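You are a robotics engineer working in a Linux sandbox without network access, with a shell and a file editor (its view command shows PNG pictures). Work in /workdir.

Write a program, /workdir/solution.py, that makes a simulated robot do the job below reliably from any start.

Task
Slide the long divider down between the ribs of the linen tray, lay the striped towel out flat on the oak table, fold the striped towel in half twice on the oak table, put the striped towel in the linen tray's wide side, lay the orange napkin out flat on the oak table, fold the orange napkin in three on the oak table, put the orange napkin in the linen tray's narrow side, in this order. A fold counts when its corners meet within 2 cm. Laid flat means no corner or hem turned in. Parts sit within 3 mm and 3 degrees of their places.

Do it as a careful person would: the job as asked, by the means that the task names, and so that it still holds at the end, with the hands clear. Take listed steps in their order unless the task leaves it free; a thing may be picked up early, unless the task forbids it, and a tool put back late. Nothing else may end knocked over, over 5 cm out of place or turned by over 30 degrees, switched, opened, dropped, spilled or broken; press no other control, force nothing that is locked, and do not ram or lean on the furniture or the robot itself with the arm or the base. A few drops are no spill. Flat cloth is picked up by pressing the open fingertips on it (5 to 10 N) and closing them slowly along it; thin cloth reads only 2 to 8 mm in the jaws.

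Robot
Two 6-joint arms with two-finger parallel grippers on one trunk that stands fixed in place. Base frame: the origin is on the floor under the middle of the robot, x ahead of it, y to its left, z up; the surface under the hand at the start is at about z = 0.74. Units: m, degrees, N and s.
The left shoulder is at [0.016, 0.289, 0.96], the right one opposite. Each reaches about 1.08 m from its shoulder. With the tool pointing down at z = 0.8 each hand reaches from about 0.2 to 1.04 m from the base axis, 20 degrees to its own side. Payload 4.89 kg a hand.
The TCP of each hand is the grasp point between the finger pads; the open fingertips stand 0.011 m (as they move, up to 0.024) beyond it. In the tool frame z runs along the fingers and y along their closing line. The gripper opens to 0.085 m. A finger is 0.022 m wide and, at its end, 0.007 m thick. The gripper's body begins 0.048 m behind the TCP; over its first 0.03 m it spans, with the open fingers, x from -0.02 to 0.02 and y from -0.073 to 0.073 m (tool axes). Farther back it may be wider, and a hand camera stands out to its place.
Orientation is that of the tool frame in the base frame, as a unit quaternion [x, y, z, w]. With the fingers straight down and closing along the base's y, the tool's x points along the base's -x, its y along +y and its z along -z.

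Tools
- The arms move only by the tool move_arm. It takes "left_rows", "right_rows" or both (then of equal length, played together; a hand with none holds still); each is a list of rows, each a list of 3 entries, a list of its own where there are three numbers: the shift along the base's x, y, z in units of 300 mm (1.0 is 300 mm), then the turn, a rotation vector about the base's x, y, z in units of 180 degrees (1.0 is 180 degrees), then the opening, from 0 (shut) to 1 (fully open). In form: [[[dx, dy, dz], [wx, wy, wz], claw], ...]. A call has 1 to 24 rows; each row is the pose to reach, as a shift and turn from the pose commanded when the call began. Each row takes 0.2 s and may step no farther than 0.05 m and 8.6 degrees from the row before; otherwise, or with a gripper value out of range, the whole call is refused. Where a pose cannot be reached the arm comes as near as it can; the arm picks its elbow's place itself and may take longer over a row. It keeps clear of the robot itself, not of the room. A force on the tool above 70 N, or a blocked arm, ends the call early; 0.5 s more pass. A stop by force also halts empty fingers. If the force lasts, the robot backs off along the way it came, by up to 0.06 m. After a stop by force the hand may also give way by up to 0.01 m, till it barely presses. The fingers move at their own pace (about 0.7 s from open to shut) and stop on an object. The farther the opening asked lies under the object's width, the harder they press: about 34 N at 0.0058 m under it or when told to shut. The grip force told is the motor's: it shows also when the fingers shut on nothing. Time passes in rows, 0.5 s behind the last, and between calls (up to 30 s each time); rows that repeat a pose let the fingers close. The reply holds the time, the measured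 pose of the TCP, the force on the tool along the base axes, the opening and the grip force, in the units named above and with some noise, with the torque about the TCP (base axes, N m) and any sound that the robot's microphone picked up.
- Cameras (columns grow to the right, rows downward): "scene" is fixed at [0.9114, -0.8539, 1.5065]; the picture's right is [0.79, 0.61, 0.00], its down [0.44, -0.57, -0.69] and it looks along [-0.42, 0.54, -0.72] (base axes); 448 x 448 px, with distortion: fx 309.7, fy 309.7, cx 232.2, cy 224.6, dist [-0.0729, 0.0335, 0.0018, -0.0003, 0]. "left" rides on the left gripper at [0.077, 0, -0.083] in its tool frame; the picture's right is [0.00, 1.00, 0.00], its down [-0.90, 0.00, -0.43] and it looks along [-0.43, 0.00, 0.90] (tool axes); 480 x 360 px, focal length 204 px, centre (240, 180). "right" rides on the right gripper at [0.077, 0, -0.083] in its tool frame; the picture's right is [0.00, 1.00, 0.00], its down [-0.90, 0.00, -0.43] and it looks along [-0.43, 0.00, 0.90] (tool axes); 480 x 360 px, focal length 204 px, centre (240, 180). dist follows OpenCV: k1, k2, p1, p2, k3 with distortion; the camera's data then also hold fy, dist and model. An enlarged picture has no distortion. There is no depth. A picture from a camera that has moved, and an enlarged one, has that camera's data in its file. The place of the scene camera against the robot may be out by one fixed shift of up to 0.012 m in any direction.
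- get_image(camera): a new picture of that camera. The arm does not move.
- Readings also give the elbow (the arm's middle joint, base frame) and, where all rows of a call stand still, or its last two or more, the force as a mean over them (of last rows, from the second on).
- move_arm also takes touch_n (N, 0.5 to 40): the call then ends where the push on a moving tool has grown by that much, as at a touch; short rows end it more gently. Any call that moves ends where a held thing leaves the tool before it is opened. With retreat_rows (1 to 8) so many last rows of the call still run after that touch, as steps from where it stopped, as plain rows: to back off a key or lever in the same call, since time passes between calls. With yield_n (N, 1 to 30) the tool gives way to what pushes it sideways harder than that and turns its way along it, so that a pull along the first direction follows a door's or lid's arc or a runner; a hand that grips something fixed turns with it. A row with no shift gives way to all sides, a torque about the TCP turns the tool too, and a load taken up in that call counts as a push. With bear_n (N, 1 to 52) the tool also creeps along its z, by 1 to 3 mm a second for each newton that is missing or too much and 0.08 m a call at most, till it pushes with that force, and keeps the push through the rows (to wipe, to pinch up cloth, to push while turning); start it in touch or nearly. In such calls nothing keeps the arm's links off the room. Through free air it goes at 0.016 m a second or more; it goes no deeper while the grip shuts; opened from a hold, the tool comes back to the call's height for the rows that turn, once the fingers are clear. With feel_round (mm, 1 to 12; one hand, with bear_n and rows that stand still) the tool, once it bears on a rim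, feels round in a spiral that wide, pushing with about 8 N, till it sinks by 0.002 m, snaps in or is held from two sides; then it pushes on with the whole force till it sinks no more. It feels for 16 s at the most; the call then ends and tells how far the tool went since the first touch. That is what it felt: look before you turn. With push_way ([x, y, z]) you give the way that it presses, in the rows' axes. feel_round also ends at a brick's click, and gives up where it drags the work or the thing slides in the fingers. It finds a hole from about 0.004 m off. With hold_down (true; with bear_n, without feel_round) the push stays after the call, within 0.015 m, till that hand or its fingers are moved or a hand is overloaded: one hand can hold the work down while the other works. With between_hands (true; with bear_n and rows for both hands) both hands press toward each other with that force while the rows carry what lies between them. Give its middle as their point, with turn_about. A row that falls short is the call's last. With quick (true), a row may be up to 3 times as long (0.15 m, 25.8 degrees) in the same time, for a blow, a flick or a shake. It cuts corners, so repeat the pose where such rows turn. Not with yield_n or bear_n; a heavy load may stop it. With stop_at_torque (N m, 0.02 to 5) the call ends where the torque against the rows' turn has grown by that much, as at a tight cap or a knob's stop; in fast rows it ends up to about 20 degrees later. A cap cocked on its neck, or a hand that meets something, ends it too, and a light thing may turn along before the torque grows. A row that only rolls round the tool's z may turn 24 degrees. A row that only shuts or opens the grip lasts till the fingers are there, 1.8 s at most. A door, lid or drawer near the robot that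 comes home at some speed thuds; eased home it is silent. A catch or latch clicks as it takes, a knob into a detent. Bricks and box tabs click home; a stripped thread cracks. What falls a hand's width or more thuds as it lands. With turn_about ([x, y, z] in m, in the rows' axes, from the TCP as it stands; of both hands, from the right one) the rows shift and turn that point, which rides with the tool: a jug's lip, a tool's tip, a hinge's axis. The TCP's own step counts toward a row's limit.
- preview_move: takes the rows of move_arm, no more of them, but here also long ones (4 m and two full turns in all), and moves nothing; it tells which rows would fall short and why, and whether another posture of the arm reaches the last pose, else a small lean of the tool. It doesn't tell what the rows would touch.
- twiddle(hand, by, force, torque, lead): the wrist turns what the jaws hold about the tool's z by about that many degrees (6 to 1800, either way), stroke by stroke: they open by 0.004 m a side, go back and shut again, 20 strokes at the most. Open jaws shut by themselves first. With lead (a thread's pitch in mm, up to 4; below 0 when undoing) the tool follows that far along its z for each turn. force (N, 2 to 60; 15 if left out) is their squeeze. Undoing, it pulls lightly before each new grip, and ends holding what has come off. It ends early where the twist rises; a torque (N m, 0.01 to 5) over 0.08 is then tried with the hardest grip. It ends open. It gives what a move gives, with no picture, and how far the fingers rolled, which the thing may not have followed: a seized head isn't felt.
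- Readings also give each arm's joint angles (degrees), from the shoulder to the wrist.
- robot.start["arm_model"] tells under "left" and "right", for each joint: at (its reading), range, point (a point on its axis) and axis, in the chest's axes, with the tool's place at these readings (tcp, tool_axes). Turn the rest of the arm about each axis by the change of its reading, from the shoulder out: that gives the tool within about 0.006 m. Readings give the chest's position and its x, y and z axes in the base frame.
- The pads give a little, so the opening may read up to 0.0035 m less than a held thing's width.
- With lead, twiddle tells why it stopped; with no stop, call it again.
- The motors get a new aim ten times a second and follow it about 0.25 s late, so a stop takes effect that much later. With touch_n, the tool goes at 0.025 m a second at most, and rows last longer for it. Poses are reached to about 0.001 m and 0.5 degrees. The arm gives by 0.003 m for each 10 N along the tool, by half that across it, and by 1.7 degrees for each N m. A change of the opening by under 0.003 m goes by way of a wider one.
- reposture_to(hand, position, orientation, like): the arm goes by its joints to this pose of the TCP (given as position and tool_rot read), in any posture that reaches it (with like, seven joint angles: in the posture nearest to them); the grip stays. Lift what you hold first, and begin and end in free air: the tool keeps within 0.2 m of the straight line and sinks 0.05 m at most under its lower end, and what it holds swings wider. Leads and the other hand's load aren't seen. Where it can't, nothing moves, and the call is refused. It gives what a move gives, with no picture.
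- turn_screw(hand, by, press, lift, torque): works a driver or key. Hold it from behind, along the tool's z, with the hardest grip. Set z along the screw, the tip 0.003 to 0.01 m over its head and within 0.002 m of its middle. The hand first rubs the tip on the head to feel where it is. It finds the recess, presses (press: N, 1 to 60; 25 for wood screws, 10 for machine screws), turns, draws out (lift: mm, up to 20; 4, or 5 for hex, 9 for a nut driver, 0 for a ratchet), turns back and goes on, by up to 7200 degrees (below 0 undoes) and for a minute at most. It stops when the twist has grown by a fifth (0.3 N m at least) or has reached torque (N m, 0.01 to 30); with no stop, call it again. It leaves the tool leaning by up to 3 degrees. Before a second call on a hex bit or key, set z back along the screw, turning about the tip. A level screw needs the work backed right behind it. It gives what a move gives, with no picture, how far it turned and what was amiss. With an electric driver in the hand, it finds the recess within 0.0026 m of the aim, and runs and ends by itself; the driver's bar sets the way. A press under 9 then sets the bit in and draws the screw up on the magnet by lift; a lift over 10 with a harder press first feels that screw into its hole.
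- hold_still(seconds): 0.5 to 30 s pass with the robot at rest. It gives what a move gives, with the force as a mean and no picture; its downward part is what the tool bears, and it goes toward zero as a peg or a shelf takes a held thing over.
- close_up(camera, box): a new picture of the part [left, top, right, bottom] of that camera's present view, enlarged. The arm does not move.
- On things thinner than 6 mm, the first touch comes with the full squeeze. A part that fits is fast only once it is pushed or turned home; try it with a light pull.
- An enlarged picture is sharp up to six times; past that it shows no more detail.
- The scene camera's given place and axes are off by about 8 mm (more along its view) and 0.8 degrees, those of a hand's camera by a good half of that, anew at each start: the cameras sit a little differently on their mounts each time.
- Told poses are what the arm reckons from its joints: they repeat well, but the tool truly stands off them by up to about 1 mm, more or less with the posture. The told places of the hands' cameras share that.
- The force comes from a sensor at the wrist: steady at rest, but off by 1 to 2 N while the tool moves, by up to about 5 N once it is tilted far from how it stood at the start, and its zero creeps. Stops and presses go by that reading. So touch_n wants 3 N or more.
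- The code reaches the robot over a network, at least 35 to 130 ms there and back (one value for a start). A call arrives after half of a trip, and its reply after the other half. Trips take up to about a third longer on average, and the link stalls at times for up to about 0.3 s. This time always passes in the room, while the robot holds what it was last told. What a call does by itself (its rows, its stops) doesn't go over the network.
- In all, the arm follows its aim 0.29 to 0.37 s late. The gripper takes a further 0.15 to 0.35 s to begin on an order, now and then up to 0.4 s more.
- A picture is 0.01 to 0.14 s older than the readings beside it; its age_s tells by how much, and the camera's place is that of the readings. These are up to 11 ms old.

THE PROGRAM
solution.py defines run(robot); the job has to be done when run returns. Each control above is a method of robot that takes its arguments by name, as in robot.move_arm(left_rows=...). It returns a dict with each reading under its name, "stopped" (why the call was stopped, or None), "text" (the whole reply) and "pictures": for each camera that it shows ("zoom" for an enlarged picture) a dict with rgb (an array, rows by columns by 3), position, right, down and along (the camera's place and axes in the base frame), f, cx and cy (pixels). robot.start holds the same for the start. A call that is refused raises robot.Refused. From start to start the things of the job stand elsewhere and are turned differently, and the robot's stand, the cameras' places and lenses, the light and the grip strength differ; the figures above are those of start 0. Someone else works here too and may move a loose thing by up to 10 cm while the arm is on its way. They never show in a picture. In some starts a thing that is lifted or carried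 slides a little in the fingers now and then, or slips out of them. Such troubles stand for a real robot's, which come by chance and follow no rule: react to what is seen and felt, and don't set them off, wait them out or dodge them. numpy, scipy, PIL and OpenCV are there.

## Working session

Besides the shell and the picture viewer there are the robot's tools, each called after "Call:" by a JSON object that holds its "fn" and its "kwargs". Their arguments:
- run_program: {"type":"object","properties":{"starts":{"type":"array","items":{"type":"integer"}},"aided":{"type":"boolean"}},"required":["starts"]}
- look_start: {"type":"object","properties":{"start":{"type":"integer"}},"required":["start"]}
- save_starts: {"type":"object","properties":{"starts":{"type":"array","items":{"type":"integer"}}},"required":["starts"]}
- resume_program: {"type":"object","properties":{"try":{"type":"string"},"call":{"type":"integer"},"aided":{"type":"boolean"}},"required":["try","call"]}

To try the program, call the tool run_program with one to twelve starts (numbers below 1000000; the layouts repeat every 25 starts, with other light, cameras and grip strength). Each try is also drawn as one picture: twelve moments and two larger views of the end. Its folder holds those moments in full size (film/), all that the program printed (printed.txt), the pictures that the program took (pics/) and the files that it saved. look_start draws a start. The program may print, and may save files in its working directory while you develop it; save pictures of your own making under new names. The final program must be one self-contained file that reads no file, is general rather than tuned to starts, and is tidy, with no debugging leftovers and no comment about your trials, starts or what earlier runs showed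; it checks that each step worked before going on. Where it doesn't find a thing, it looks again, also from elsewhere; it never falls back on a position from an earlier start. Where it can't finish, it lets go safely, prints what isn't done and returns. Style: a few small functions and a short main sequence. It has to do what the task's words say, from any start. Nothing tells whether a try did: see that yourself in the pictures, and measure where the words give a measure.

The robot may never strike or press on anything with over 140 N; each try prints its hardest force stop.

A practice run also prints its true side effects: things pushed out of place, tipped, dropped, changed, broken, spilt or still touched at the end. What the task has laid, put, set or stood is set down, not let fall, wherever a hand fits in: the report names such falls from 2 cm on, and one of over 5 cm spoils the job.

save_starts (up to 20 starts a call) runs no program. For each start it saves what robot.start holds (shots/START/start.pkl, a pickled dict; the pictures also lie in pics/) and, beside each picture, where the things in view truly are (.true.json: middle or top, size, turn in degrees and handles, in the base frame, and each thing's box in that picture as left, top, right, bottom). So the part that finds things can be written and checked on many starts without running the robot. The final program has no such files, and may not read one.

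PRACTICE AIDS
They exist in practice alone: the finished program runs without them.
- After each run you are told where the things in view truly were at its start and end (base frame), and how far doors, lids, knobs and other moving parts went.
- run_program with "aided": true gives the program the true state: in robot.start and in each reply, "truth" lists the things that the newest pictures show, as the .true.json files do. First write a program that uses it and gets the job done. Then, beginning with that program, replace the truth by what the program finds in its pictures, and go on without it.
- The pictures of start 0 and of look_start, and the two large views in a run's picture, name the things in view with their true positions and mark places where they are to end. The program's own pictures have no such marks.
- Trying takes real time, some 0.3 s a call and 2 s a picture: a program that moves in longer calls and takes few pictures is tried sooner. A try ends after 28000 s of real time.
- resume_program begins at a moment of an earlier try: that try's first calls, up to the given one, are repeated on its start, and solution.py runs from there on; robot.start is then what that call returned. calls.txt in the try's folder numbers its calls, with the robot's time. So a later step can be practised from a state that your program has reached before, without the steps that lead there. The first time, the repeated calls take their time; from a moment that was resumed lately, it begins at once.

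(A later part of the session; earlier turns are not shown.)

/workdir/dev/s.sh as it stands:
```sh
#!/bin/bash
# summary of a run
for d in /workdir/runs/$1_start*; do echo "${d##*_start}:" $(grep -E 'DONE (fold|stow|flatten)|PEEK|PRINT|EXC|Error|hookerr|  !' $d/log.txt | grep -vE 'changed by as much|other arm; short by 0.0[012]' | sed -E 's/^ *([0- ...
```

Call:
{"fn": "run_program", "kwargs": {"starts": [26,27,28,29,31,33,35,37,38,40,44,46], "aided": true}}

```text
start 26: the program ran to its end; ended at 655 s after 371 calls; force stops 0; side effects: none; picture: runs/062_start26/film.png
truly, at the start (base frame, m): linen tray middle [0.653, 0.242, 0.762], turned -90.0 degrees; long divider middle [0.712, 0.519, 0.777], turned 11.0 degrees; striped towel middle [0.779, -0.384, 0.745], its own corners [[0.71, -0.237, 0.741], [0.686, -0.52, 0.741], [0.887, -0.532, 0.741], [0.881, -0.245, 0.741]], 48% lying open; oak table top [0.63, 0.07, 0.74], turned -90.0 degrees; linen tray's wide side top [0.653, 0.313, 0.745], turned -90.0 degrees; orange napkin middle [0.841, -0.096, 0.744], its own corners [[0.729, -0.174, 0.741], [0.974, -0.082, 0.741], [0.927, 0.037, 0.741], [0.696, -0.088, 0.741]], 53% lying open; linen tray's narrow side top [0.654, 0.141, 0.745], turned -90.0 degrees
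truly, at the end (base frame, m): linen tray middle [0.653, 0.242, 0.762], turned -90.0 degrees; long divider middle [0.654, 0.212, 0.77], turned 0.0 degrees; striped towel middle [0.636, 0.315, 0.749], its own corners [[0.527, 0.379, 0.756], [0.528, 0.38, 0.748], [0.525, 0.376, 0.747], [0.531, 0.379, 0.746]], 27% lying open; oak table top [0.63, 0.07, 0.74], turned -90.0 degrees; linen tray's wide side top [0.653, 0.313, 0.745], turned -90.0 degrees; orange napkin middle [0.661, 0.138, 0.748], its own corners [[0.524, 0.1, 0.763], [0.795, 0.094, 0.748], [0.797, 0.195, 0.746], [0.52, 0.174, 0.746]], 39% lying open; linen tray's narrow side top [0.654, 0.141, 0.745], turned -90.0 degrees; teal t-shirt middle [0.439, -0.709, 0.773], its own corners (two of the hem, then the upper outer ends) [[0.484, -0.703, 0.743], [0.443, -0.697, 0.741], [0.392, -0.637, 0.741], [0.458, -0.811, 0.741]], the middle of its top edge [0.385, -0.723, 0.747], 21% lying open; folded yellow t-shirt middle [0.715, -0.705, 0.771], turned -89.0 degrees; folded yellow t-shirt middle [0.725, -0.701, 0.75], turned -91.0 degrees
The job is done.

start 27: the program ran to its end; ended at 674 s after 371 calls; force stops 0; side effects: none; picture: runs/062_start27/film.png
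truly, at the start (base frame, m): linen tray middle [0.662, 0.382, 0.762], turned -88.0 degrees; long divider middle [0.684, 0.641, 0.777], turned 2.0 degrees; striped towel middle [0.83, -0.22, 0.745], its own corners [[0.747, -0.079, 0.741], [0.749, -0.364, 0.741], [0.952, -0.356, 0.741], [0.918, -0.072, 0.741]], 48% lying open; oak table top [0.63, 0.22, 0.74], turned -90.0 degrees; linen tray's wide side top [0.66, 0.453, 0.745], turned -88.0 degrees; orange napkin middle [0.849, 0.046, 0.744], its own corners [[0.712, 0.045, 0.741], [0.965, -0.018, 0.741], [0.994, 0.108, 0.741], [0.734, 0.134, 0.741]], 52% lying open; linen tray's narrow side top [0.665, 0.281, 0.745], turned -88.0 degrees; divider stand middle [0.684, 0.641, 0.755], turned 2.0 degrees
truly, at the end (base frame, m): linen tray middle [0.662, 0.383, 0.762], turned -88.0 degrees; long divider middle [0.664, 0.353, 0.77], turned 2.0 degrees; striped towel middle [0.636, 0.452, 0.75], its own corners [[0.523, 0.51, 0.754], [0.523, 0.508, 0.749], [0.523, 0.513, 0.748], [0.528, 0.512, 0.746]], 27% lying open; oak table top [0.63, 0.22, 0.74], turned -90.0 degrees; linen tray's wide side top [0.66, 0.454, 0.745], turned -88.0 degrees; orange napkin middle [0.67, 0.282, 0.748], its own corners [[0.535, 0.229, 0.766], [0.802, 0.253, 0.762], [0.808, 0.338, 0.746], [0.531, 0.325, 0.746]], 38% lying open; linen tray's narrow side top [0.666, 0.282, 0.745], turned -88.0 degrees; teal t-shirt middle [0.439, -0.559, 0.773], its own corners (two of the hem, then the upper outer ends) [[0.484, -0.553, 0.743], [0.443, -0.547, 0.741], [0.392, -0.487, 0.741], [0.458, -0.661, 0.741]], the middle of its top edge [0.385, -0.573, 0.747], 21% lying open; folded yellow t-shirt middle [0.715, -0.555, 0.771], turned -89.0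 degrees; folded yellow t-shirt middle [0.725, -0.551, 0.75], turned -91.0 degrees
The job is done.

start 28: the program ran to its end; ended at 648 s after 401 calls; force stops 1, the hardest at 92 N; side effects: none; picture: runs/062_start28/film.png
truly, at the start (base frame, m): linen tray middle [0.657, 0.279, 0.762], turned -91.0 degrees; long divider middle [0.694, 0.562, 0.777], turned 5.0 degrees; striped towel middle [0.84, -0.324, 0.745], its own corners [[0.772, -0.177, 0.741], [0.748, -0.461, 0.741], [0.951, -0.47, 0.741], [0.941, -0.185, 0.741]], 49% lying open; oak table top [0.63, 0.12, 0.74], turned -90.0 degrees; linen tray's wide side top [0.658, 0.35, 0.745], turned -91.0 degrees; orange napkin middle [0.801, -0.022, 0.744], its own corners [[0.676, -0.074, 0.741], [0.933, -0.03, 0.741], [0.906, 0.095, 0.741], [0.658, 0.006, 0.741]], 52% lying open; linen tray's narrow side top [0.655, 0.178, 0.745], turned -91.0 degrees; divider stand middle [0.694, 0.562, 0.755], turned 5.0 degrees
truly, at the end (base frame, m): linen tray middle [0.657, 0.279, 0.762], turned -91.0 degrees; long divider middle [0.657, 0.25, 0.77], turned -1.0 degrees; striped towel middle [0.645, 0.351, 0.749], its own corners [[0.536, 0.416, 0.752], [0.537, 0.416, 0.75], [0.533, 0.412, 0.746], [0.539, 0.415, 0.746]], 27% lying open; oak table top [0.63, 0.12, 0.74], turned -90.0 degrees; linen tray's wide side top [0.659, 0.35, 0.745], turned -91.0 degrees; orange napkin middle [0.661, 0.181, 0.748], its own corners [[0.52, 0.141, 0.766], [0.791, 0.142, 0.762], [0.806, 0.221, 0.746], [0.528, 0.234, 0.746]], 38% lying open; linen tray's narrow side top [0.656, 0.178, 0.745], turned -91.0 degrees; teal t-shirt middle [0.439, -0.659, 0.773], its own corners (two of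 the hem, then the upper outer ends) [[0.484, -0.653, 0.743], [0.443, -0.647, 0.741], [0.392, -0.587, 0.741], [0.458, -0.761, 0.741]], the middle of its top edge [0.385, -0.673, 0.747], 21% lying open; folded yellow t-shirt middle [0.715, -0.655, 0.771], turned -89.0 degrees; folded yellow t-shirt middle [0.725, -0.651, 0.75], turned -91.0 degrees
Trying again: the divider slipped out of the fingers.
The job is done.

start 29: the program ran to its end; ended at 758 s after 413 calls; force stops 2, the hardest at 96 N; side effects: none; picture: runs/062_start29/film.png
truly, at the start (base frame, m): linen tray middle [0.746, 0.24, 0.762], turned -91.0 degrees; long divider middle [0.794, 0.512, 0.777], turned 10.0 degrees; striped towel middle [0.931, -0.379, 0.745], its own corners [[0.862, -0.232, 0.741], [0.838, -0.513, 0.741], [1.039, -0.526, 0.741], [1.032, -0.24, 0.741]], 48% lying open; oak table top [0.73, 0.07, 0.74], turned -90.0 degrees; linen tray's wide side top [0.747, 0.311, 0.745], turned -91.0 degrees; orange napkin middle [0.899, -0.093, 0.744], its own corners [[0.763, -0.097, 0.741], [1.018, -0.153, 0.741], [1.043, -0.026, 0.741], [0.78, -0.009, 0.741]], 52% lying open; linen tray's narrow side top [0.745, 0.139, 0.745], turned -91.0 degrees
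truly, at the end (base frame, m): linen tray middle [0.747, 0.24, 0.762], turned -91.0 degrees; long divider middle [0.746, 0.209, 0.77], turned -1.0 degrees; striped towel middle [0.731, 0.304, 0.749], its own corners [[0.616, 0.371, 0.75], [0.619, 0.37, 0.748], [0.626, 0.368, 0.747], [0.63, 0.37, 0.746]], 27% lying open; oak table top [0.73, 0.07, 0.74], turned -90.0 degrees; linen tray's wide side top [0.748, 0.311, 0.745], turned -91.0 degrees; orange napkin middle [0.755, 0.128, 0.748], its own corners [[0.611, 0.091, 0.767], [0.882, 0.086, 0.769], [0.899, 0.174, 0.746], [0.619, 0.174, 0.746]], 39% lying open; linen tray's narrow side top [0.746, 0.139, 0.745], turned -91.0 degrees; teal t-shirt middle [0.539, -0.709, 0.773], its own corners (two of the hem, then the upper outer ends) [[0.584, -0.703, 0.743], [0.543, -0.696, 0.741], [0.492, -0.636, 0.741], [0.558, -0.811, 0.741]], the middle of its top edge [0.485, -0.723, 0.747], 21% lying open; folded yellow t-shirt middle [0.815, -0.704, 0.771], turned -89.0 degrees; folded yellow t-shirt middle [0.825, -0.7, 0.75], turned -91.0 degrees
Trying again: the orange napkin is not pinched well.
Trying again: the orange napkin is not pinched well.
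The job is done.

start 31: the program ran to its end; ended at 665 s after 400 calls; force stops 3, the hardest at 105 N; side effects: none; picture: runs/062_start31/film.png
truly, at the start (base frame, m): linen tray middle [0.73, 0.33, 0.762], turned -86.0 degrees; long divider middle [0.768, 0.616, 0.777], turned -11.0 degrees; striped towel middle [0.824, -0.284, 0.745], its own corners [[0.755, -0.138, 0.741], [0.735, -0.422, 0.741], [0.937, -0.428, 0.741], [0.922, -0.143, 0.741]], 49% lying open; oak table top [0.68, 0.17, 0.74], turned -90.0 degrees; linen tray's wide side top [0.725, 0.401, 0.745], turned -86.0 degrees; orange napkin middle [0.839, -0.003, 0.744], its own corners [[0.724, -0.08, 0.741], [0.972, 0.007, 0.741], [0.927, 0.129, 0.741], [0.694, 0.008, 0.741]], 52% lying open; linen tray's narrow side top [0.737, 0.229, 0.745], turned -86.0 degrees
truly, at the end (base frame, m): linen tray middle [0.73, 0.33, 0.762], turned -86.0 degrees; long divider middle [0.732, 0.3, 0.77], turned 4.0 degrees; striped towel middle [0.7, 0.399, 0.749], its own corners [[0.583, 0.455, 0.751], [0.586, 0.456, 0.749], [0.587, 0.456, 0.748], [0.592, 0.456, 0.746]], 27% lying open; oak table top [0.68, 0.17, 0.74], turned -90.0 degrees; linen tray's wide side top [0.726, 0.401, 0.745], turned -86.0 degrees; orange napkin middle [0.39, 0.665, 0.742], its own corners [[0.344, 0.805, 0.737], [0.347, 0.534, 0.761], [0.44, 0.527, 0.741], [0.44, 0.799, 0.735]], 39% lying open; linen tray's narrow side top [0.737, 0.229, 0.745], turned -86.0 degrees; teal t-shirt middle [0.489, -0.609, 0.773], its own corners (two of the hem, then the upper outer ends) [[0.534, -0.603, 0.743], [0.493, -0.597, 0.741], [0.442, -0.537, 0.741], [0.508, -0.711, 0.741]], the middle of its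 top edge [0.435, -0.623, 0.747], 21% lying open; folded yellow t-shirt middle [0.765, -0.605, 0.771], turned -89.0 degrees; folded yellow t-shirt middle [0.775, -0.601, 0.75], turned -91.0 degrees
Stopped: the orange napkin does not lie within its side of the tray. Not done: putting the napkin in the narrow side.

start 33: the program ran to its end; ended at 625 s after 367 calls; force stops 1, the hardest at 92 N; side effects: none; picture: runs/062_start33/film.png
truly, at the start (base frame, m): linen tray middle [0.687, 0.227, 0.762], turned -91.0 degrees; long divider middle [0.716, 0.472, 0.777], turned 5.0 degrees; striped towel middle [0.834, -0.377, 0.745], its own corners [[0.768, -0.229, 0.741], [0.738, -0.511, 0.741], [0.938, -0.527, 0.741], [0.939, -0.241, 0.741]], 48% lying open; oak table top [0.63, 0.07, 0.74], turned -90.0 degrees; linen tray's wide side top [0.688, 0.298, 0.745], turned -91.0 degrees; orange napkin middle [0.799, -0.108, 0.744], its own corners [[0.672, -0.161, 0.741], [0.93, -0.124, 0.741], [0.912, 0.003, 0.741], [0.659, -0.069, 0.741]], 52% lying open; linen tray's narrow side top [0.686, 0.126, 0.745], turned -91.0 degrees
truly, at the end (base frame, m): linen tray middle [0.687, 0.228, 0.762], turned -91.0 degrees; long divider middle [0.688, 0.198, 0.77], turned -1.0 degrees; striped towel middle [0.675, 0.296, 0.749], its own corners [[0.565, 0.363, 0.752], [0.566, 0.36, 0.749], [0.569, 0.363, 0.746], [0.575, 0.367, 0.746]], 27% lying open; oak table top [0.63, 0.07, 0.74], turned -90.0 degrees; linen tray's wide side top [0.688, 0.299, 0.745], turned -91.0 degrees; orange napkin middle [0.689, 0.125, 0.748], its own corners [[0.55, 0.09, 0.77], [0.821, 0.085, 0.76], [0.834, 0.161, 0.746], [0.556, 0.176, 0.746]], 37%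 lying open; linen tray's narrow side top [0.686, 0.127, 0.745], turned -91.0 degrees; teal t-shirt middle [0.439, -0.709, 0.773], its own corners (two of the hem, then the upper outer ends) [[0.484, -0.703, 0.743], [0.443, -0.697, 0.741], [0.392, -0.637, 0.741], [0.458, -0.811, 0.741]], the middle of its top edge [0.385, -0.723, 0.747], 21% lying open; folded yellow t-shirt middle [0.715, -0.705, 0.771], turned -89.0 degrees; folded yellow t-shirt middle [0.725, -0.701, 0.75], turned -91.0 degrees
The job is done.

start 35: the program ran to its end; ended at 759 s after 470 calls; force stops 0; side effects: none; picture: runs/062_start35/film.png
truly, at the start (base frame, m): linen tray middle [0.605, 0.229, 0.762], turned -92.0 degrees; long divider middle [0.629, 0.494, 0.777], turned -3.0 degrees; striped towel middle [0.77, -0.38, 0.745], its own corners [[0.682, -0.243, 0.741], [0.695, -0.527, 0.741], [0.897, -0.511, 0.741], [0.852, -0.229, 0.741]], 48% lying open; oak table top [0.58, 0.07, 0.74], turned -90.0 degrees; linen tray's wide side top [0.607, 0.3, 0.745], turned -92.0 degrees; orange napkin middle [0.71, -0.126, 0.744], its own corners [[0.579, -0.168, 0.741], [0.84, -0.152, 0.741], [0.831, -0.025, 0.741], [0.573, -0.077, 0.741]], 52% lying open; linen tray's narrow side top [0.602, 0.128, 0.745], turned -92.0 degrees; divider stand middle [0.629, 0.494, 0.755], turned -3.0 degrees
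truly, at the end (base frame, m): linen tray middle [0.606, 0.23, 0.762], turned -91.0 degrees; long divider middle [0.606, 0.201, 0.77], turned -1.0 degrees; striped towel middle [0.589, 0.306, 0.749], its own corners [[0.481, 0.37, 0.755], [0.481, 0.369, 0.749], [0.478, 0.37, 0.747], [0.482, 0.371, 0.746]], 28% lying open; oak table top [0.58, 0.07, 0.74], turned -90.0 degrees; linen tray's wide side top [0.608, 0.301, 0.745], turned -91.0 degrees; orange napkin middle [0.291, 0.673, 0.67], its own corners [[0.247, 0.682, 0.538], [0.263, 0.617, 0.759], [0.334, 0.594, 0.741], [0.348, 0.683, 0.552]], 14% lying open; linen tray's narrow side top [0.604, 0.129, 0.745], turned -91.0 degrees; teal t-shirt middle [0.389, -0.709, 0.773], its own corners (two of the hem, then the upper outer ends) [[0.434, -0.703, 0.743], [0.393, -0.697, 0.741], [0.342, -0.637, 0.741], [0.408, -0.811, 0.741]], the middle of its top edge [0.335, -0.723, 0.747], 21% lying open; folded yellow t-shirt middle [0.665, -0.705, 0.771], turned -89.0 degrees; folded yellow t-shirt middle [0.675, -0.701, 0.75], turned -91.0 degrees; divider stand middle [0.629, 0.497, 0.755], turned -3.0 degrees
Stopped: the orange napkin does not come to the table's edge. Not done: putting the napkin in the narrow side.

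start 37: the program ran to its end; ended at 634 s after 377 calls; force stops 3, the hardest at 98 N; side effects: none; picture: runs/062_start37/film.png
truly, at the start (base frame, m): linen tray middle [0.663, 0.286, 0.762], turned -87.0 degrees; long divider middle [0.693, 0.541, 0.777], turned 6.0 degrees; striped towel middle [0.83, -0.32, 0.745], its own corners [[0.751, -0.178, 0.741], [0.747, -0.463, 0.741], [0.947, -0.46, 0.741], [0.922, -0.175, 0.741]], 49% lying open; oak table top [0.63, 0.12, 0.74], turned -90.0 degrees; linen tray's wide side top [0.659, 0.357, 0.745], turned -87.0 degrees; orange napkin middle [0.867, -0.046, 0.747], its own corners [[0.732, -0.075, 0.741], [0.987, -0.104, 0.741], [1.004, 0.028, 0.741], [0.741, 0.023, 0.741]], 46% lying open; linen tray's narrow side top [0.668, 0.185, 0.745], turned -87.0 degrees; divider stand middle [0.693, 0.541, 0.755], turned 6.0 degrees
truly, at the end (base frame, m): linen tray middle [0.661, 0.284, 0.762], turned -87.0 degrees; long divider middle [0.663, 0.254, 0.77], turned 3.0 degrees; striped towel middle [0.631, 0.352, 0.75], its own corners [[0.515, 0.408, 0.751], [0.519, 0.408, 0.749], [0.521, 0.408, 0.747], [0.527, 0.408, 0.746]], 27% lying open; oak table top [0.63, 0.12, 0.74], turned -90.0 degrees; linen tray's wide side top [0.657, 0.355, 0.745], turned -87.0 degrees; orange napkin middle [0.343, 0.626, 0.743], its own corners [[0.296, 0.764, 0.754], [0.306, 0.496, 0.758], [0.395, 0.491, 0.741], [0.382, 0.756, 0.715]], 37% lying open; linen tray's narrow side top [0.667, 0.183, 0.745], turned -87.0 degrees; teal t-shirt middle [0.439, -0.659, 0.773], its own corners (two of the hem, then the upper outer ends) [[0.484, -0.653, 0.743], [0.443, -0.647, 0.741], [0.392, -0.587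, 0.741], [0.458, -0.761, 0.741]], the middle of its top edge [0.385, -0.673, 0.747], 21% lying open; folded yellow t-shirt middle [0.715, -0.655, 0.771], turned -89.0 degrees; folded yellow t-shirt middle [0.725, -0.651, 0.75], turned -91.0 degrees
Stopped: the orange napkin does not lie within its side of the tray. Not done: putting the napkin in the narrow side.

start 38: the program ran to its end; ended at 680 s after 400 calls; force stops 2, the hardest at 92 N; side effects: none; picture: runs/062_start38/film.png
truly, at the start (base frame, m): linen tray middle [0.689, 0.194, 0.762], turned -90.0 degrees; long divider middle [0.675, 0.433, 0.777], turned 3.0 degrees; striped towel middle [0.828, -0.424, 0.745], its own corners [[0.757, -0.278, 0.741], [0.736, -0.561, 0.741], [0.937, -0.57, 0.741], [0.927, -0.284, 0.741]], 49% lying open; oak table top [0.63, 0.02, 0.74], turned -90.0 degrees; linen tray's wide side top [0.689, 0.265, 0.745], turned -90.0 degrees; orange napkin middle [0.853, -0.177, 0.744], its own corners [[0.72, -0.208, 0.741], [0.981, -0.212, 0.741], [0.981, -0.084, 0.741], [0.721, -0.118, 0.741]], 52% lying open; linen tray's narrow side top [0.688, 0.093, 0.745], turned -90.0 degrees; divider stand middle [0.675, 0.433, 0.755], turned 3.0 degrees
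truly, at the end (base frame, m): linen tray middle [0.689, 0.193, 0.762], turned -90.0 degrees; long divider middle [0.689, 0.163, 0.77], turned 0.0 degrees; striped towel middle [0.678, 0.26, 0.749], its own corners [[0.567, 0.322, 0.755], [0.567, 0.321, 0.747], [0.566, 0.318, 0.747], [0.571, 0.321, 0.746]], 27% lying open; oak table top [0.63, 0.02, 0.74], turned -90.0 degrees; linen tray's wide side top [0.69, 0.264, 0.745], turned -90.0 degrees; orange napkin middle [0.697, 0.088, 0.748], its own corners [[0.559, 0.043, 0.766], [0.829, 0.042, 0.748], [0.836, 0.142, 0.746], [0.56, 0.138, 0.746]], 39% lying open; linen tray's narrow side top [0.689, 0.092, 0.745], turned -90.0 degrees; teal t-shirt middle [0.439, -0.759, 0.773], its own corners (two of the hem, then the upper outer ends) [[0.484, -0.753, 0.743], [0.443, -0.746, 0.741], [0.392, -0.686, 0.741], [0.458, -0.861, 0.741]], the middle of its top edge [0.385, -0.773, 0.747], 21% lying open; folded yellow t-shirt middle [0.715, -0.754, 0.771], turned -89.0 degrees; folded yellow t-shirt middle [0.725, -0.75, 0.75], turned -91.0 degrees
The job is done.

start 40: the program ran to its end; ended at 441 s after 287 calls; force stops 3, the hardest at 96 N; side effects: none; picture: runs/062_start40/film.png
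truly, at the start (base frame, m): linen tray middle [0.715, 0.288, 0.762], turned -93.0 degrees; long divider middle [0.733, 0.567, 0.777], turned 6.0 degrees; striped towel middle [0.849, -0.331, 0.745], its own corners [[0.78, -0.185, 0.741], [0.757, -0.467, 0.741], [0.959, -0.478, 0.741], [0.95, -0.192, 0.741]], 49% lying open; oak table top [0.68, 0.12, 0.74], turned -90.0 degrees; linen tray's wide side top [0.718, 0.359, 0.745], turned -93.0 degrees; orange napkin middle [0.835, -0.08, 0.744], its own corners [[0.707, -0.131, 0.741], [0.967, -0.097, 0.741], [0.949, 0.03, 0.741], [0.695, -0.039, 0.741]], 52% lying open; linen tray's narrow side top [0.71, 0.187, 0.745], turned -93.0 degrees; divider stand middle [0.733, 0.567, 0.755], turned 6.0 degrees
truly, at the end (base frame, m): linen tray middle [0.712, 0.286, 0.762], turned -93.0 degrees; long divider middle [0.711, 0.256, 0.77], turned -3.0 degrees; striped towel middle [0.394, 0.632, 0.744], its own corners [[0.463, 0.74, 0.747], [0.463, 0.738, 0.743], [0.465, 0.734, 0.741], [0.466, 0.728, 0.741]], 27% lying open; oak table top [0.68, 0.12, 0.74], turned -90.0 degrees; linen tray's wide side top [0.715, 0.357, 0.745], turned -93.0 degrees; orange napkin middle [0.932, -0.065, 0.744], its own corners [[0.794, -0.087, 0.741], [1.055, -0.11, 0.741], [1.061, 0.027, 0.741], [0.801, -0.007, 0.741]], 52% lying open; linen tray's narrow side top [0.707, 0.185, 0.745], turned -93.0 degrees; teal t-shirt middle [0.489, -0.659, 0.773], its own corners (two of the hem, then the upper outer ends) [[0.534, -0.653, 0.743], [0.493, -0.647, 0.741], [0.442, -0.587, 0.741], [0.508, -0.761, 0.741]], the middle of its top edge [0.435, -0.673, 0.747], 21% lying open; folded yellow t-shirt middle [0.765, -0.655, 0.771], turned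 -89.0 degrees; folded yellow t-shirt middle [0.775, -0.651, 0.75], turned -91.0 degrees
Stopped: the striped towel does not lie within its side of the tray. Not done: putting the towel in the wide side, fetching the napkin, laying the napkin flat, folding the napkin in three, putting the napkin in the narrow side.

start 44: the program ran to its end; ended at 730 s after 456 calls; force stops 2, the hardest at 87 N; side effects: none; picture: runs/062_start44/film.png
truly, at the start (base frame, m): linen tray middle [0.595, 0.283, 0.762], turned -95.0 degrees; long divider middle [0.625, 0.565, 0.777], turned 9.0 degrees; striped towel middle [0.75, -0.327, 0.745], its own corners [[0.671, -0.186, 0.741], [0.67, -0.471, 0.741], [0.872, -0.463, 0.741], [0.839, -0.18, 0.741]], 49% lying open; oak table top [0.58, 0.12, 0.74], turned -90.0 degrees; linen tray's wide side top [0.601, 0.354, 0.745], turned -95.0 degrees; orange napkin middle [0.749, -0.048, 0.744], its own corners [[0.615, -0.024, 0.741], [0.851, -0.132, 0.741], [0.905, -0.016, 0.741], [0.653, 0.061, 0.741]], 52% lying open; linen tray's narrow side top [0.588, 0.183, 0.745], turned -95.0 degrees; divider stand middle [0.625, 0.565, 0.755], turned 9.0 degrees
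truly, at the end (base frame, m): linen tray middle [0.594, 0.282, 0.762], turned -95.0 degrees; long divider middle [0.593, 0.252, 0.77], turned -5.0 degrees; striped towel middle [0.578, 0.352, 0.75], its own corners [[0.471, 0.427, 0.751], [0.474, 0.428, 0.749], [0.476, 0.424, 0.747], [0.481, 0.425, 0.746]], 27% lying open; oak table top [0.58, 0.12, 0.74], turned -90.0 degrees; linen tray's wide side top [0.6, 0.353, 0.745], turned -95.0 degrees; orange napkin middle [0.582, 0.175, 0.748], its own corners [[0.444, 0.132, 0.753], [0.714, 0.134, 0.755], [0.727, 0.2, 0.746], [0.453, 0.24, 0.746]], 38% lying open; linen tray's narrow side top [0.586, 0.181, 0.745], turned -95.0 degrees; teal t-shirt middle [0.389, -0.659, 0.773], its own corners (two of the hem, then the upper outer ends) [[0.434, -0.653, 0.743], [0.393, -0.646, 0.741], [0.342, -0.586, 0.741], [0.408, -0.761, 0.741]], the middle of its top edge [0.335, -0.673, 0.747], 21% lying open; folded yellow t-shirt middle [0.665, -0.654, 0.771], turned -89.0 degrees; folded yellow t-shirt middle [0.675, -0.65, 0.75], turned -91.0 degrees
The job is done.

start 46: the program ran to its end; ended at 820 s after 481 calls; force stops 1, the hardest at 88 N; side effects: none; picture: runs/062_start46/film.png
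truly, at the start (base frame, m): linen tray middle [0.677, 0.227, 0.762], turned -90.0 degrees; long divider middle [0.671, 0.492, 0.777], turned -3.0 degrees; striped towel middle [0.74, -0.377, 0.745], its own corners [[0.661, -0.235, 0.741], [0.657, -0.519, 0.741], [0.859, -0.515, 0.741], [0.832, -0.231, 0.741]], 48% lying open; oak table top [0.63, 0.07, 0.74], turned -90.0 degrees; linen tray's wide side top [0.677, 0.298, 0.745], turned -90.0 degrees; orange napkin middle [0.81, -0.075, 0.748], its own corners [[0.675, -0.105, 0.741], [0.93, -0.132, 0.741], [0.947, -0.003, 0.741], [0.684, -0.007, 0.741]], 45% lying open; linen tray's narrow side top [0.678, 0.126, 0.745], turned -90.0 degrees; divider stand middle [0.671, 0.492, 0.755], turned -3.0 degrees
truly, at the end (base frame, m): linen tray middle [0.679, 0.226, 0.762], turned -90.0 degrees; long divider middle [0.68, 0.196, 0.77], turned 0.0 degrees; striped towel middle [0.667, 0.295, 0.749], its own corners [[0.551, 0.357, 0.755], [0.553, 0.355, 0.749], [0.556, 0.353, 0.747], [0.562, 0.356, 0.746]], 27% lying open; oak table top [0.63, 0.07, 0.74], turned -90.0 degrees; linen tray's wide side top [0.678, 0.297, 0.745], turned -90.0 degrees; orange napkin middle [0.687, 0.119, 0.748], its own corners [[0.549, 0.081, 0.772], [0.816, 0.07, 0.747], [0.827, 0.172, 0.746], [0.549, 0.165, 0.746]], 39% lying open; linen tray's narrow side top [0.679, 0.125, 0.745], turned -90.0 degrees; teal t-shirt middle [0.439, -0.709, 0.773], its own corners (two of the hem, then the upper outer ends) [[0.484, -0.703, 0.743], [0.443, -0.697, 0.741], [0.392, -0.637, 0.741], [0.458, -0.811, 0.741]], the middle of its top edge [0.385, -0.723, 0.747], 21% lying open; folded yellow t-shirt middle [0.715, -0.705, 0.771], turned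 -89.0 degrees; folded yellow t-shirt middle [0.725, -0.701, 0.75], turned -91.0 degrees
Trying again: the divider slipped out of the fingers.
Trying again: the divider is not gripped.
The job is done.
```

```bash
cd /workdir; bash dev/s.sh 062
```

```text
26: 214 fl 1.0|272 F1 E[[-1,-7],[2,-8]]|334 F2 E[[7,2],[6,4],[8,1]]max8|grip D[18,2,5,6]|over D[17,11,11,20]|held D[16,1,2,13]|448 stow E[[-4,0],[-3,1],[-6,-3]]max7 x[-131,91]y[-78,81]top29|536 fl 1.0|578 F3 H[76,95]lat[0,5]in[4,2,1,6]|grip H[74,94]lat[8,4]|over D[71,85]|held H[71,100]lat[6,11]|655 stow H[74,101]lat[2,10]in[8,3,-1,4] x[-135,147]y[-51,54]top23| 655 The job is done.|
27: 220 fl 1.0|274 F1 E[[-1,-5],[-2,-6]]|333 F2 E[[6,4],[7,5],[6,-3]]max8|grip D[9,5,6,9]|over D[10,4,2,10]|held D[10,4,4,11]|460 stow E[[-5,-1],[-5,-3],[-5,2]]max6 x[-136,86]y[-78,78]top30|550 fl 1.0| 578 ! stopped in row 2 (right hand): the held thing left the tool CP|595 F3 H[90,96]lat[4,11]in[5,6,0,0]|grip H[90,96]lat[2,11]|over D[92,77]|held H[92,84]lat[-2,11]|674 stow H[96,85]lat[1,10]in[2,6,0,1] x[-132,145]y[-48,50]top26| 674 The job is done.|
28: 63 ! stopped in row 6 (left hand): the held thing left the tool CP| 63 Trying again: the divider slipped out of the fingers.|236 fl 1.0|288 F1 E[[0,-8],[3,-9]]|344 F2 E[[4,4],[4,4],[9,2]]max9|grip D[5,1,5,7]|over D[12,5,7,14]|held D[11,1,2,9]|459 stow E[[-3,1],[-2,1],[-6,-3]]max7 x[-122,96]y[-84,77]top29|541 fl 1.0|572 F3 H[86,98]lat[10,11]in[7,3,1,0]| 615 ! stopped in row 6 (left hand): the force on the tool passed its limit at 92 N (the readings are from after the stop) CP|grip H[87,99]lat[8,12]|over D[91,89]|held H[89,80]lat[3,12]|648 stow H[93,80]lat[4,11]in[0,6,1,1] x[-135,150]y[-45,53]top26| 648 The job is done.|
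29: 214 fl 1.0|272 F1 E[[-2,-6],[1,-7]]|334 F2 E[[16,3],[14,6],[6,0]]max17|grip D[16,5,3,11]|over D[19,2,4,10]|held D[14,6,5,11]|457 stow E[[-14,2],[-11,1],[-4,-2]]max14 x[-136,93]y[-85,73]top26|543 fl 1.0| 580 Trying again: the orange napkin is not pinched well.| 616 ! stopped in row 2 (left hand): the held thing left the tool CP| 636 Trying again: the orange napkin is not pinched well.|683 F3 H[78,105]lat[15,17]in[4,1,0,4]| 725 ! stopped in row 6 (left hand): the force on the tool passed its limit at 96 N (the readings are from after the stop) CP| 726 ! stopped in row 1 (left hand): the force on the tool passed its limit at 79 N (the readings are from after the stop) CP|grip H[73,104]lat[15,18]|over D[76,91]|held H[74,88]lat[4,18]|758 stow H[83,88]lat[8,17]in[6,3,-3,-1] x[-136,150]y[-49,39]top29| 758 The job is done.|
31: 205 fl 1.0|263 F1 E[[-1,-7],[2,-9]]|321 F2 E[[12,7],[11,7],[8,1]]max14|grip D[13,5,5,13]|over D[21,4,4,15]|held D[12,4,5,12]|436 stow E[[-9,0],[-6,1],[-5,1]]max9 x[-137,86]y[-78,79]top29|525 fl 1.0|565 F3 H[91,93]lat[2,7]in[7,4,-1,0]| 615 ! stopped in row 6 (left hand): the force on the tool passed its limit at 70 N (the readings are from after the stop) CP| 617 ! stopped in row 1 (left hand): the force on the tool passed its limit at 105 N (the readings are from after the stop) CP| 619 ! stopped in row 8 (left hand): the force on the tool passed its limit at 79 N (the readings are from after the stop) CP|grip H[95,93]lat[5,7]|over H[96,93]lat[6,7]|held H[96,93]lat[6,7]| 660 Stopped: the orange napkin does not lie within its side of the tray. Not done: putting the napkin in the narrow side.|
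33: 206 fl 1.0|258 F1 E[[0,-7],[2,-7]]|315 F2 E[[13,6],[11,8],[7,1]]max14|grip D[8,4,3,14]|over D[7,6,3,12]|held D[7,7,4,16]|430 stow E[[-10,-4],[-9,-7],[-6,-4]]max11 x[-127,97]y[-80,72]top28|513 fl 1.0|549 F3 H[85,92]lat[4,7]in[-1,-13,2,2]| 593 ! stopped in row 6 (left hand): the force on the tool passed its limit at 92 N (the readings are from after the stop) CP|grip H[81,90]lat[1,8]|over D[85,81]|held H[84,77]lat[-6,10]|625 stow H[86,77]lat[1,9]in[2,11,3,4] x[-135,148]y[-52,47]top30| 625 The job is done.|
35: 290 fl 1.0|347 F1 E[[-2,-7],[1,-7]]|405 F2 E[[4,7],[3,7],[6,0]]max8|grip D[19,1,4,9]|over D[12,2,4,16]|held D[7,3,2,14]|521 stow E[[-1,-1],[-1,-2],[-4,-1]]max4 x[-131,91]y[-79,83]top31|610 fl 1.0|646 F3 H[98,80]lat[-3,2]in[4,7,2,2]| 754 Stopped: the orange napkin does not come to the table's edge. Not done: putting the napkin in the narrow side.|
37: 188 fl 1.0|246 F1 E[[-1,-7],[0,-7]]|302 F2 E[[16,5],[13,8],[7,-1]]max17|grip D[9,4,4,14]|over D[12,2,2,15]|held D[11,3,4,9]|416 stow E[[-12,1],[-8,1],[-6,1]]max12 x[-143,81]y[-75,76]top27|504 fl 1.0|545 F3 H[84,91]lat[-1,8]in[1,5,0,2]| 587 ! stopped in row 5 (left hand): the force on the tool passed its limit at 98 N (the readings are from after the stop) CP| 588 ! stopped in row 1 (left hand): the force on the tool passed its limit at 73 N (the readings are from after the stop) CP| 589 ! stopped in row 5 (left hand): the force on the tool passed its limit at 80 N (the readings are from after the stop) CP|grip H[79,90]lat[7,10]|over H[86,89]lat[12,9]|held H[86,89]lat[12,9]| 629 Stopped: the orange napkin does not lie within its side of the tray. Not done: putting the napkin in the narrow side.|
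38: 250 fl 1.0|304 F1 E[[-2,-8],[3,-9]]|366 F2 E[[8,3],[5,3],[8,2]]max9|grip D[8,1,4,8]|over D[14,1,3,11]|held D[13,1,4,12]|484 stow E[[-4,1],[-4,0],[-5,-3]]max6 x[-123,99]y[-85,77]top28|568 fl 1.0|604 F3 H[86,92]lat[4,7]in[7,6,1,4]| 646 ! stopped in row 5 (left hand): the force on the tool passed its limit at 92 N (the readings are from after the stop) CP| 647 ! stopped in row 1 (left hand): the force on the tool passed its limit at 84 N (the readings are from after the stop) CP|grip H[86,91]lat[1,7]|over D[95,77]|held H[93,100]lat[-3,9]|680 stow H[95,100]lat[2,8]in[2,3,-3,-1] x[-131,147]y[-53,51]top26| 680 The job is done.|
40: 200 fl 1.0|258 F1 E[[-2,-7],[2,-7]]|315 F2 E[[12,4],[10,4],[7,1]]max13| 397 ! stopped in row 5 (left hand): the force on the tool passed its limit at 96 N (the readings are from after the stop) CP| 398 ! stopped in row 1 (left hand): the force on the tool passed its limit at 75 N (the readings are from after the stop) CP| 399 ! stopped in row 5 (left hand): the force on the tool passed its limit at 79 N (the readings are from after the stop) CP|grip D[8,3,3,9]|over D[6,2,2,8]|held D[6,2,2,8]| 437 Stopped: the striped towel does not lie within its side of the tray. Not done: putting the towel in the wide side, fetching the na|
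44: 249 fl 1.0|304 F1 E[[0,-7],[1,-8]]|359 F2 E[[14,3],[12,4],[7,0]]max15|grip D[12,3,2,11]|over D[27,7,5,13]|held D[14,5,7,10]|474 stow E[[-10,2],[-7,3],[-5,-1]]max10 x[-134,88]y[-76,76]top28|606 fl 1.0|642 F3 H[98,94]lat[-5,3]in[4,4,-1,3]| 699 ! stopped in row 5 (left hand): the force on the tool passed its limit at 87 N (the readings are from after the stop) CP| 700 ! stopped in row 1 (left hand): the force on the tool passed its limit at 73 N (the readings are from after the stop) CP|grip H[87,91]lat[-3,6]|over D[100,52]|held H[101,67]lat[-10,4]|730 stow H[108,67]lat[-7,3]in[1,21,7,-1] x[-137,135]y[-58,50]top26| 730 The job is done.|
46: 66 Trying again: the divider slipped out of the fingers.| 128 Trying again: the divider is not gripped.|372 fl 1.0|431 F1 E[[-3,-7],[2,-8]]|493 F2 E[[17,5],[13,8],[8,1]]max17|grip D[10,2,3,11]|over D[7,3,3,26]|held D[8,3,3,18]|614 stow E[[-11,2],[-9,0],[-6,-2]]max11 x[-128,100]y[-82,79]top27|705 fl 1.0|742 F3 H[78,97]lat[5,11]in[5,5,2,2]| 785 ! stopped in row 6 (left hand): the force on the tool passed its limit at 88 N (the readings are from after the stop) CP|grip H[81,97]lat[10,9]|over D[84,86]|held H[81,101]lat[3,15]|820 stow H[84,102]lat[2,14]in[5,3,-3,-1] x[-134,146]y[-59,46]top32| 820 The job is done.|
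```

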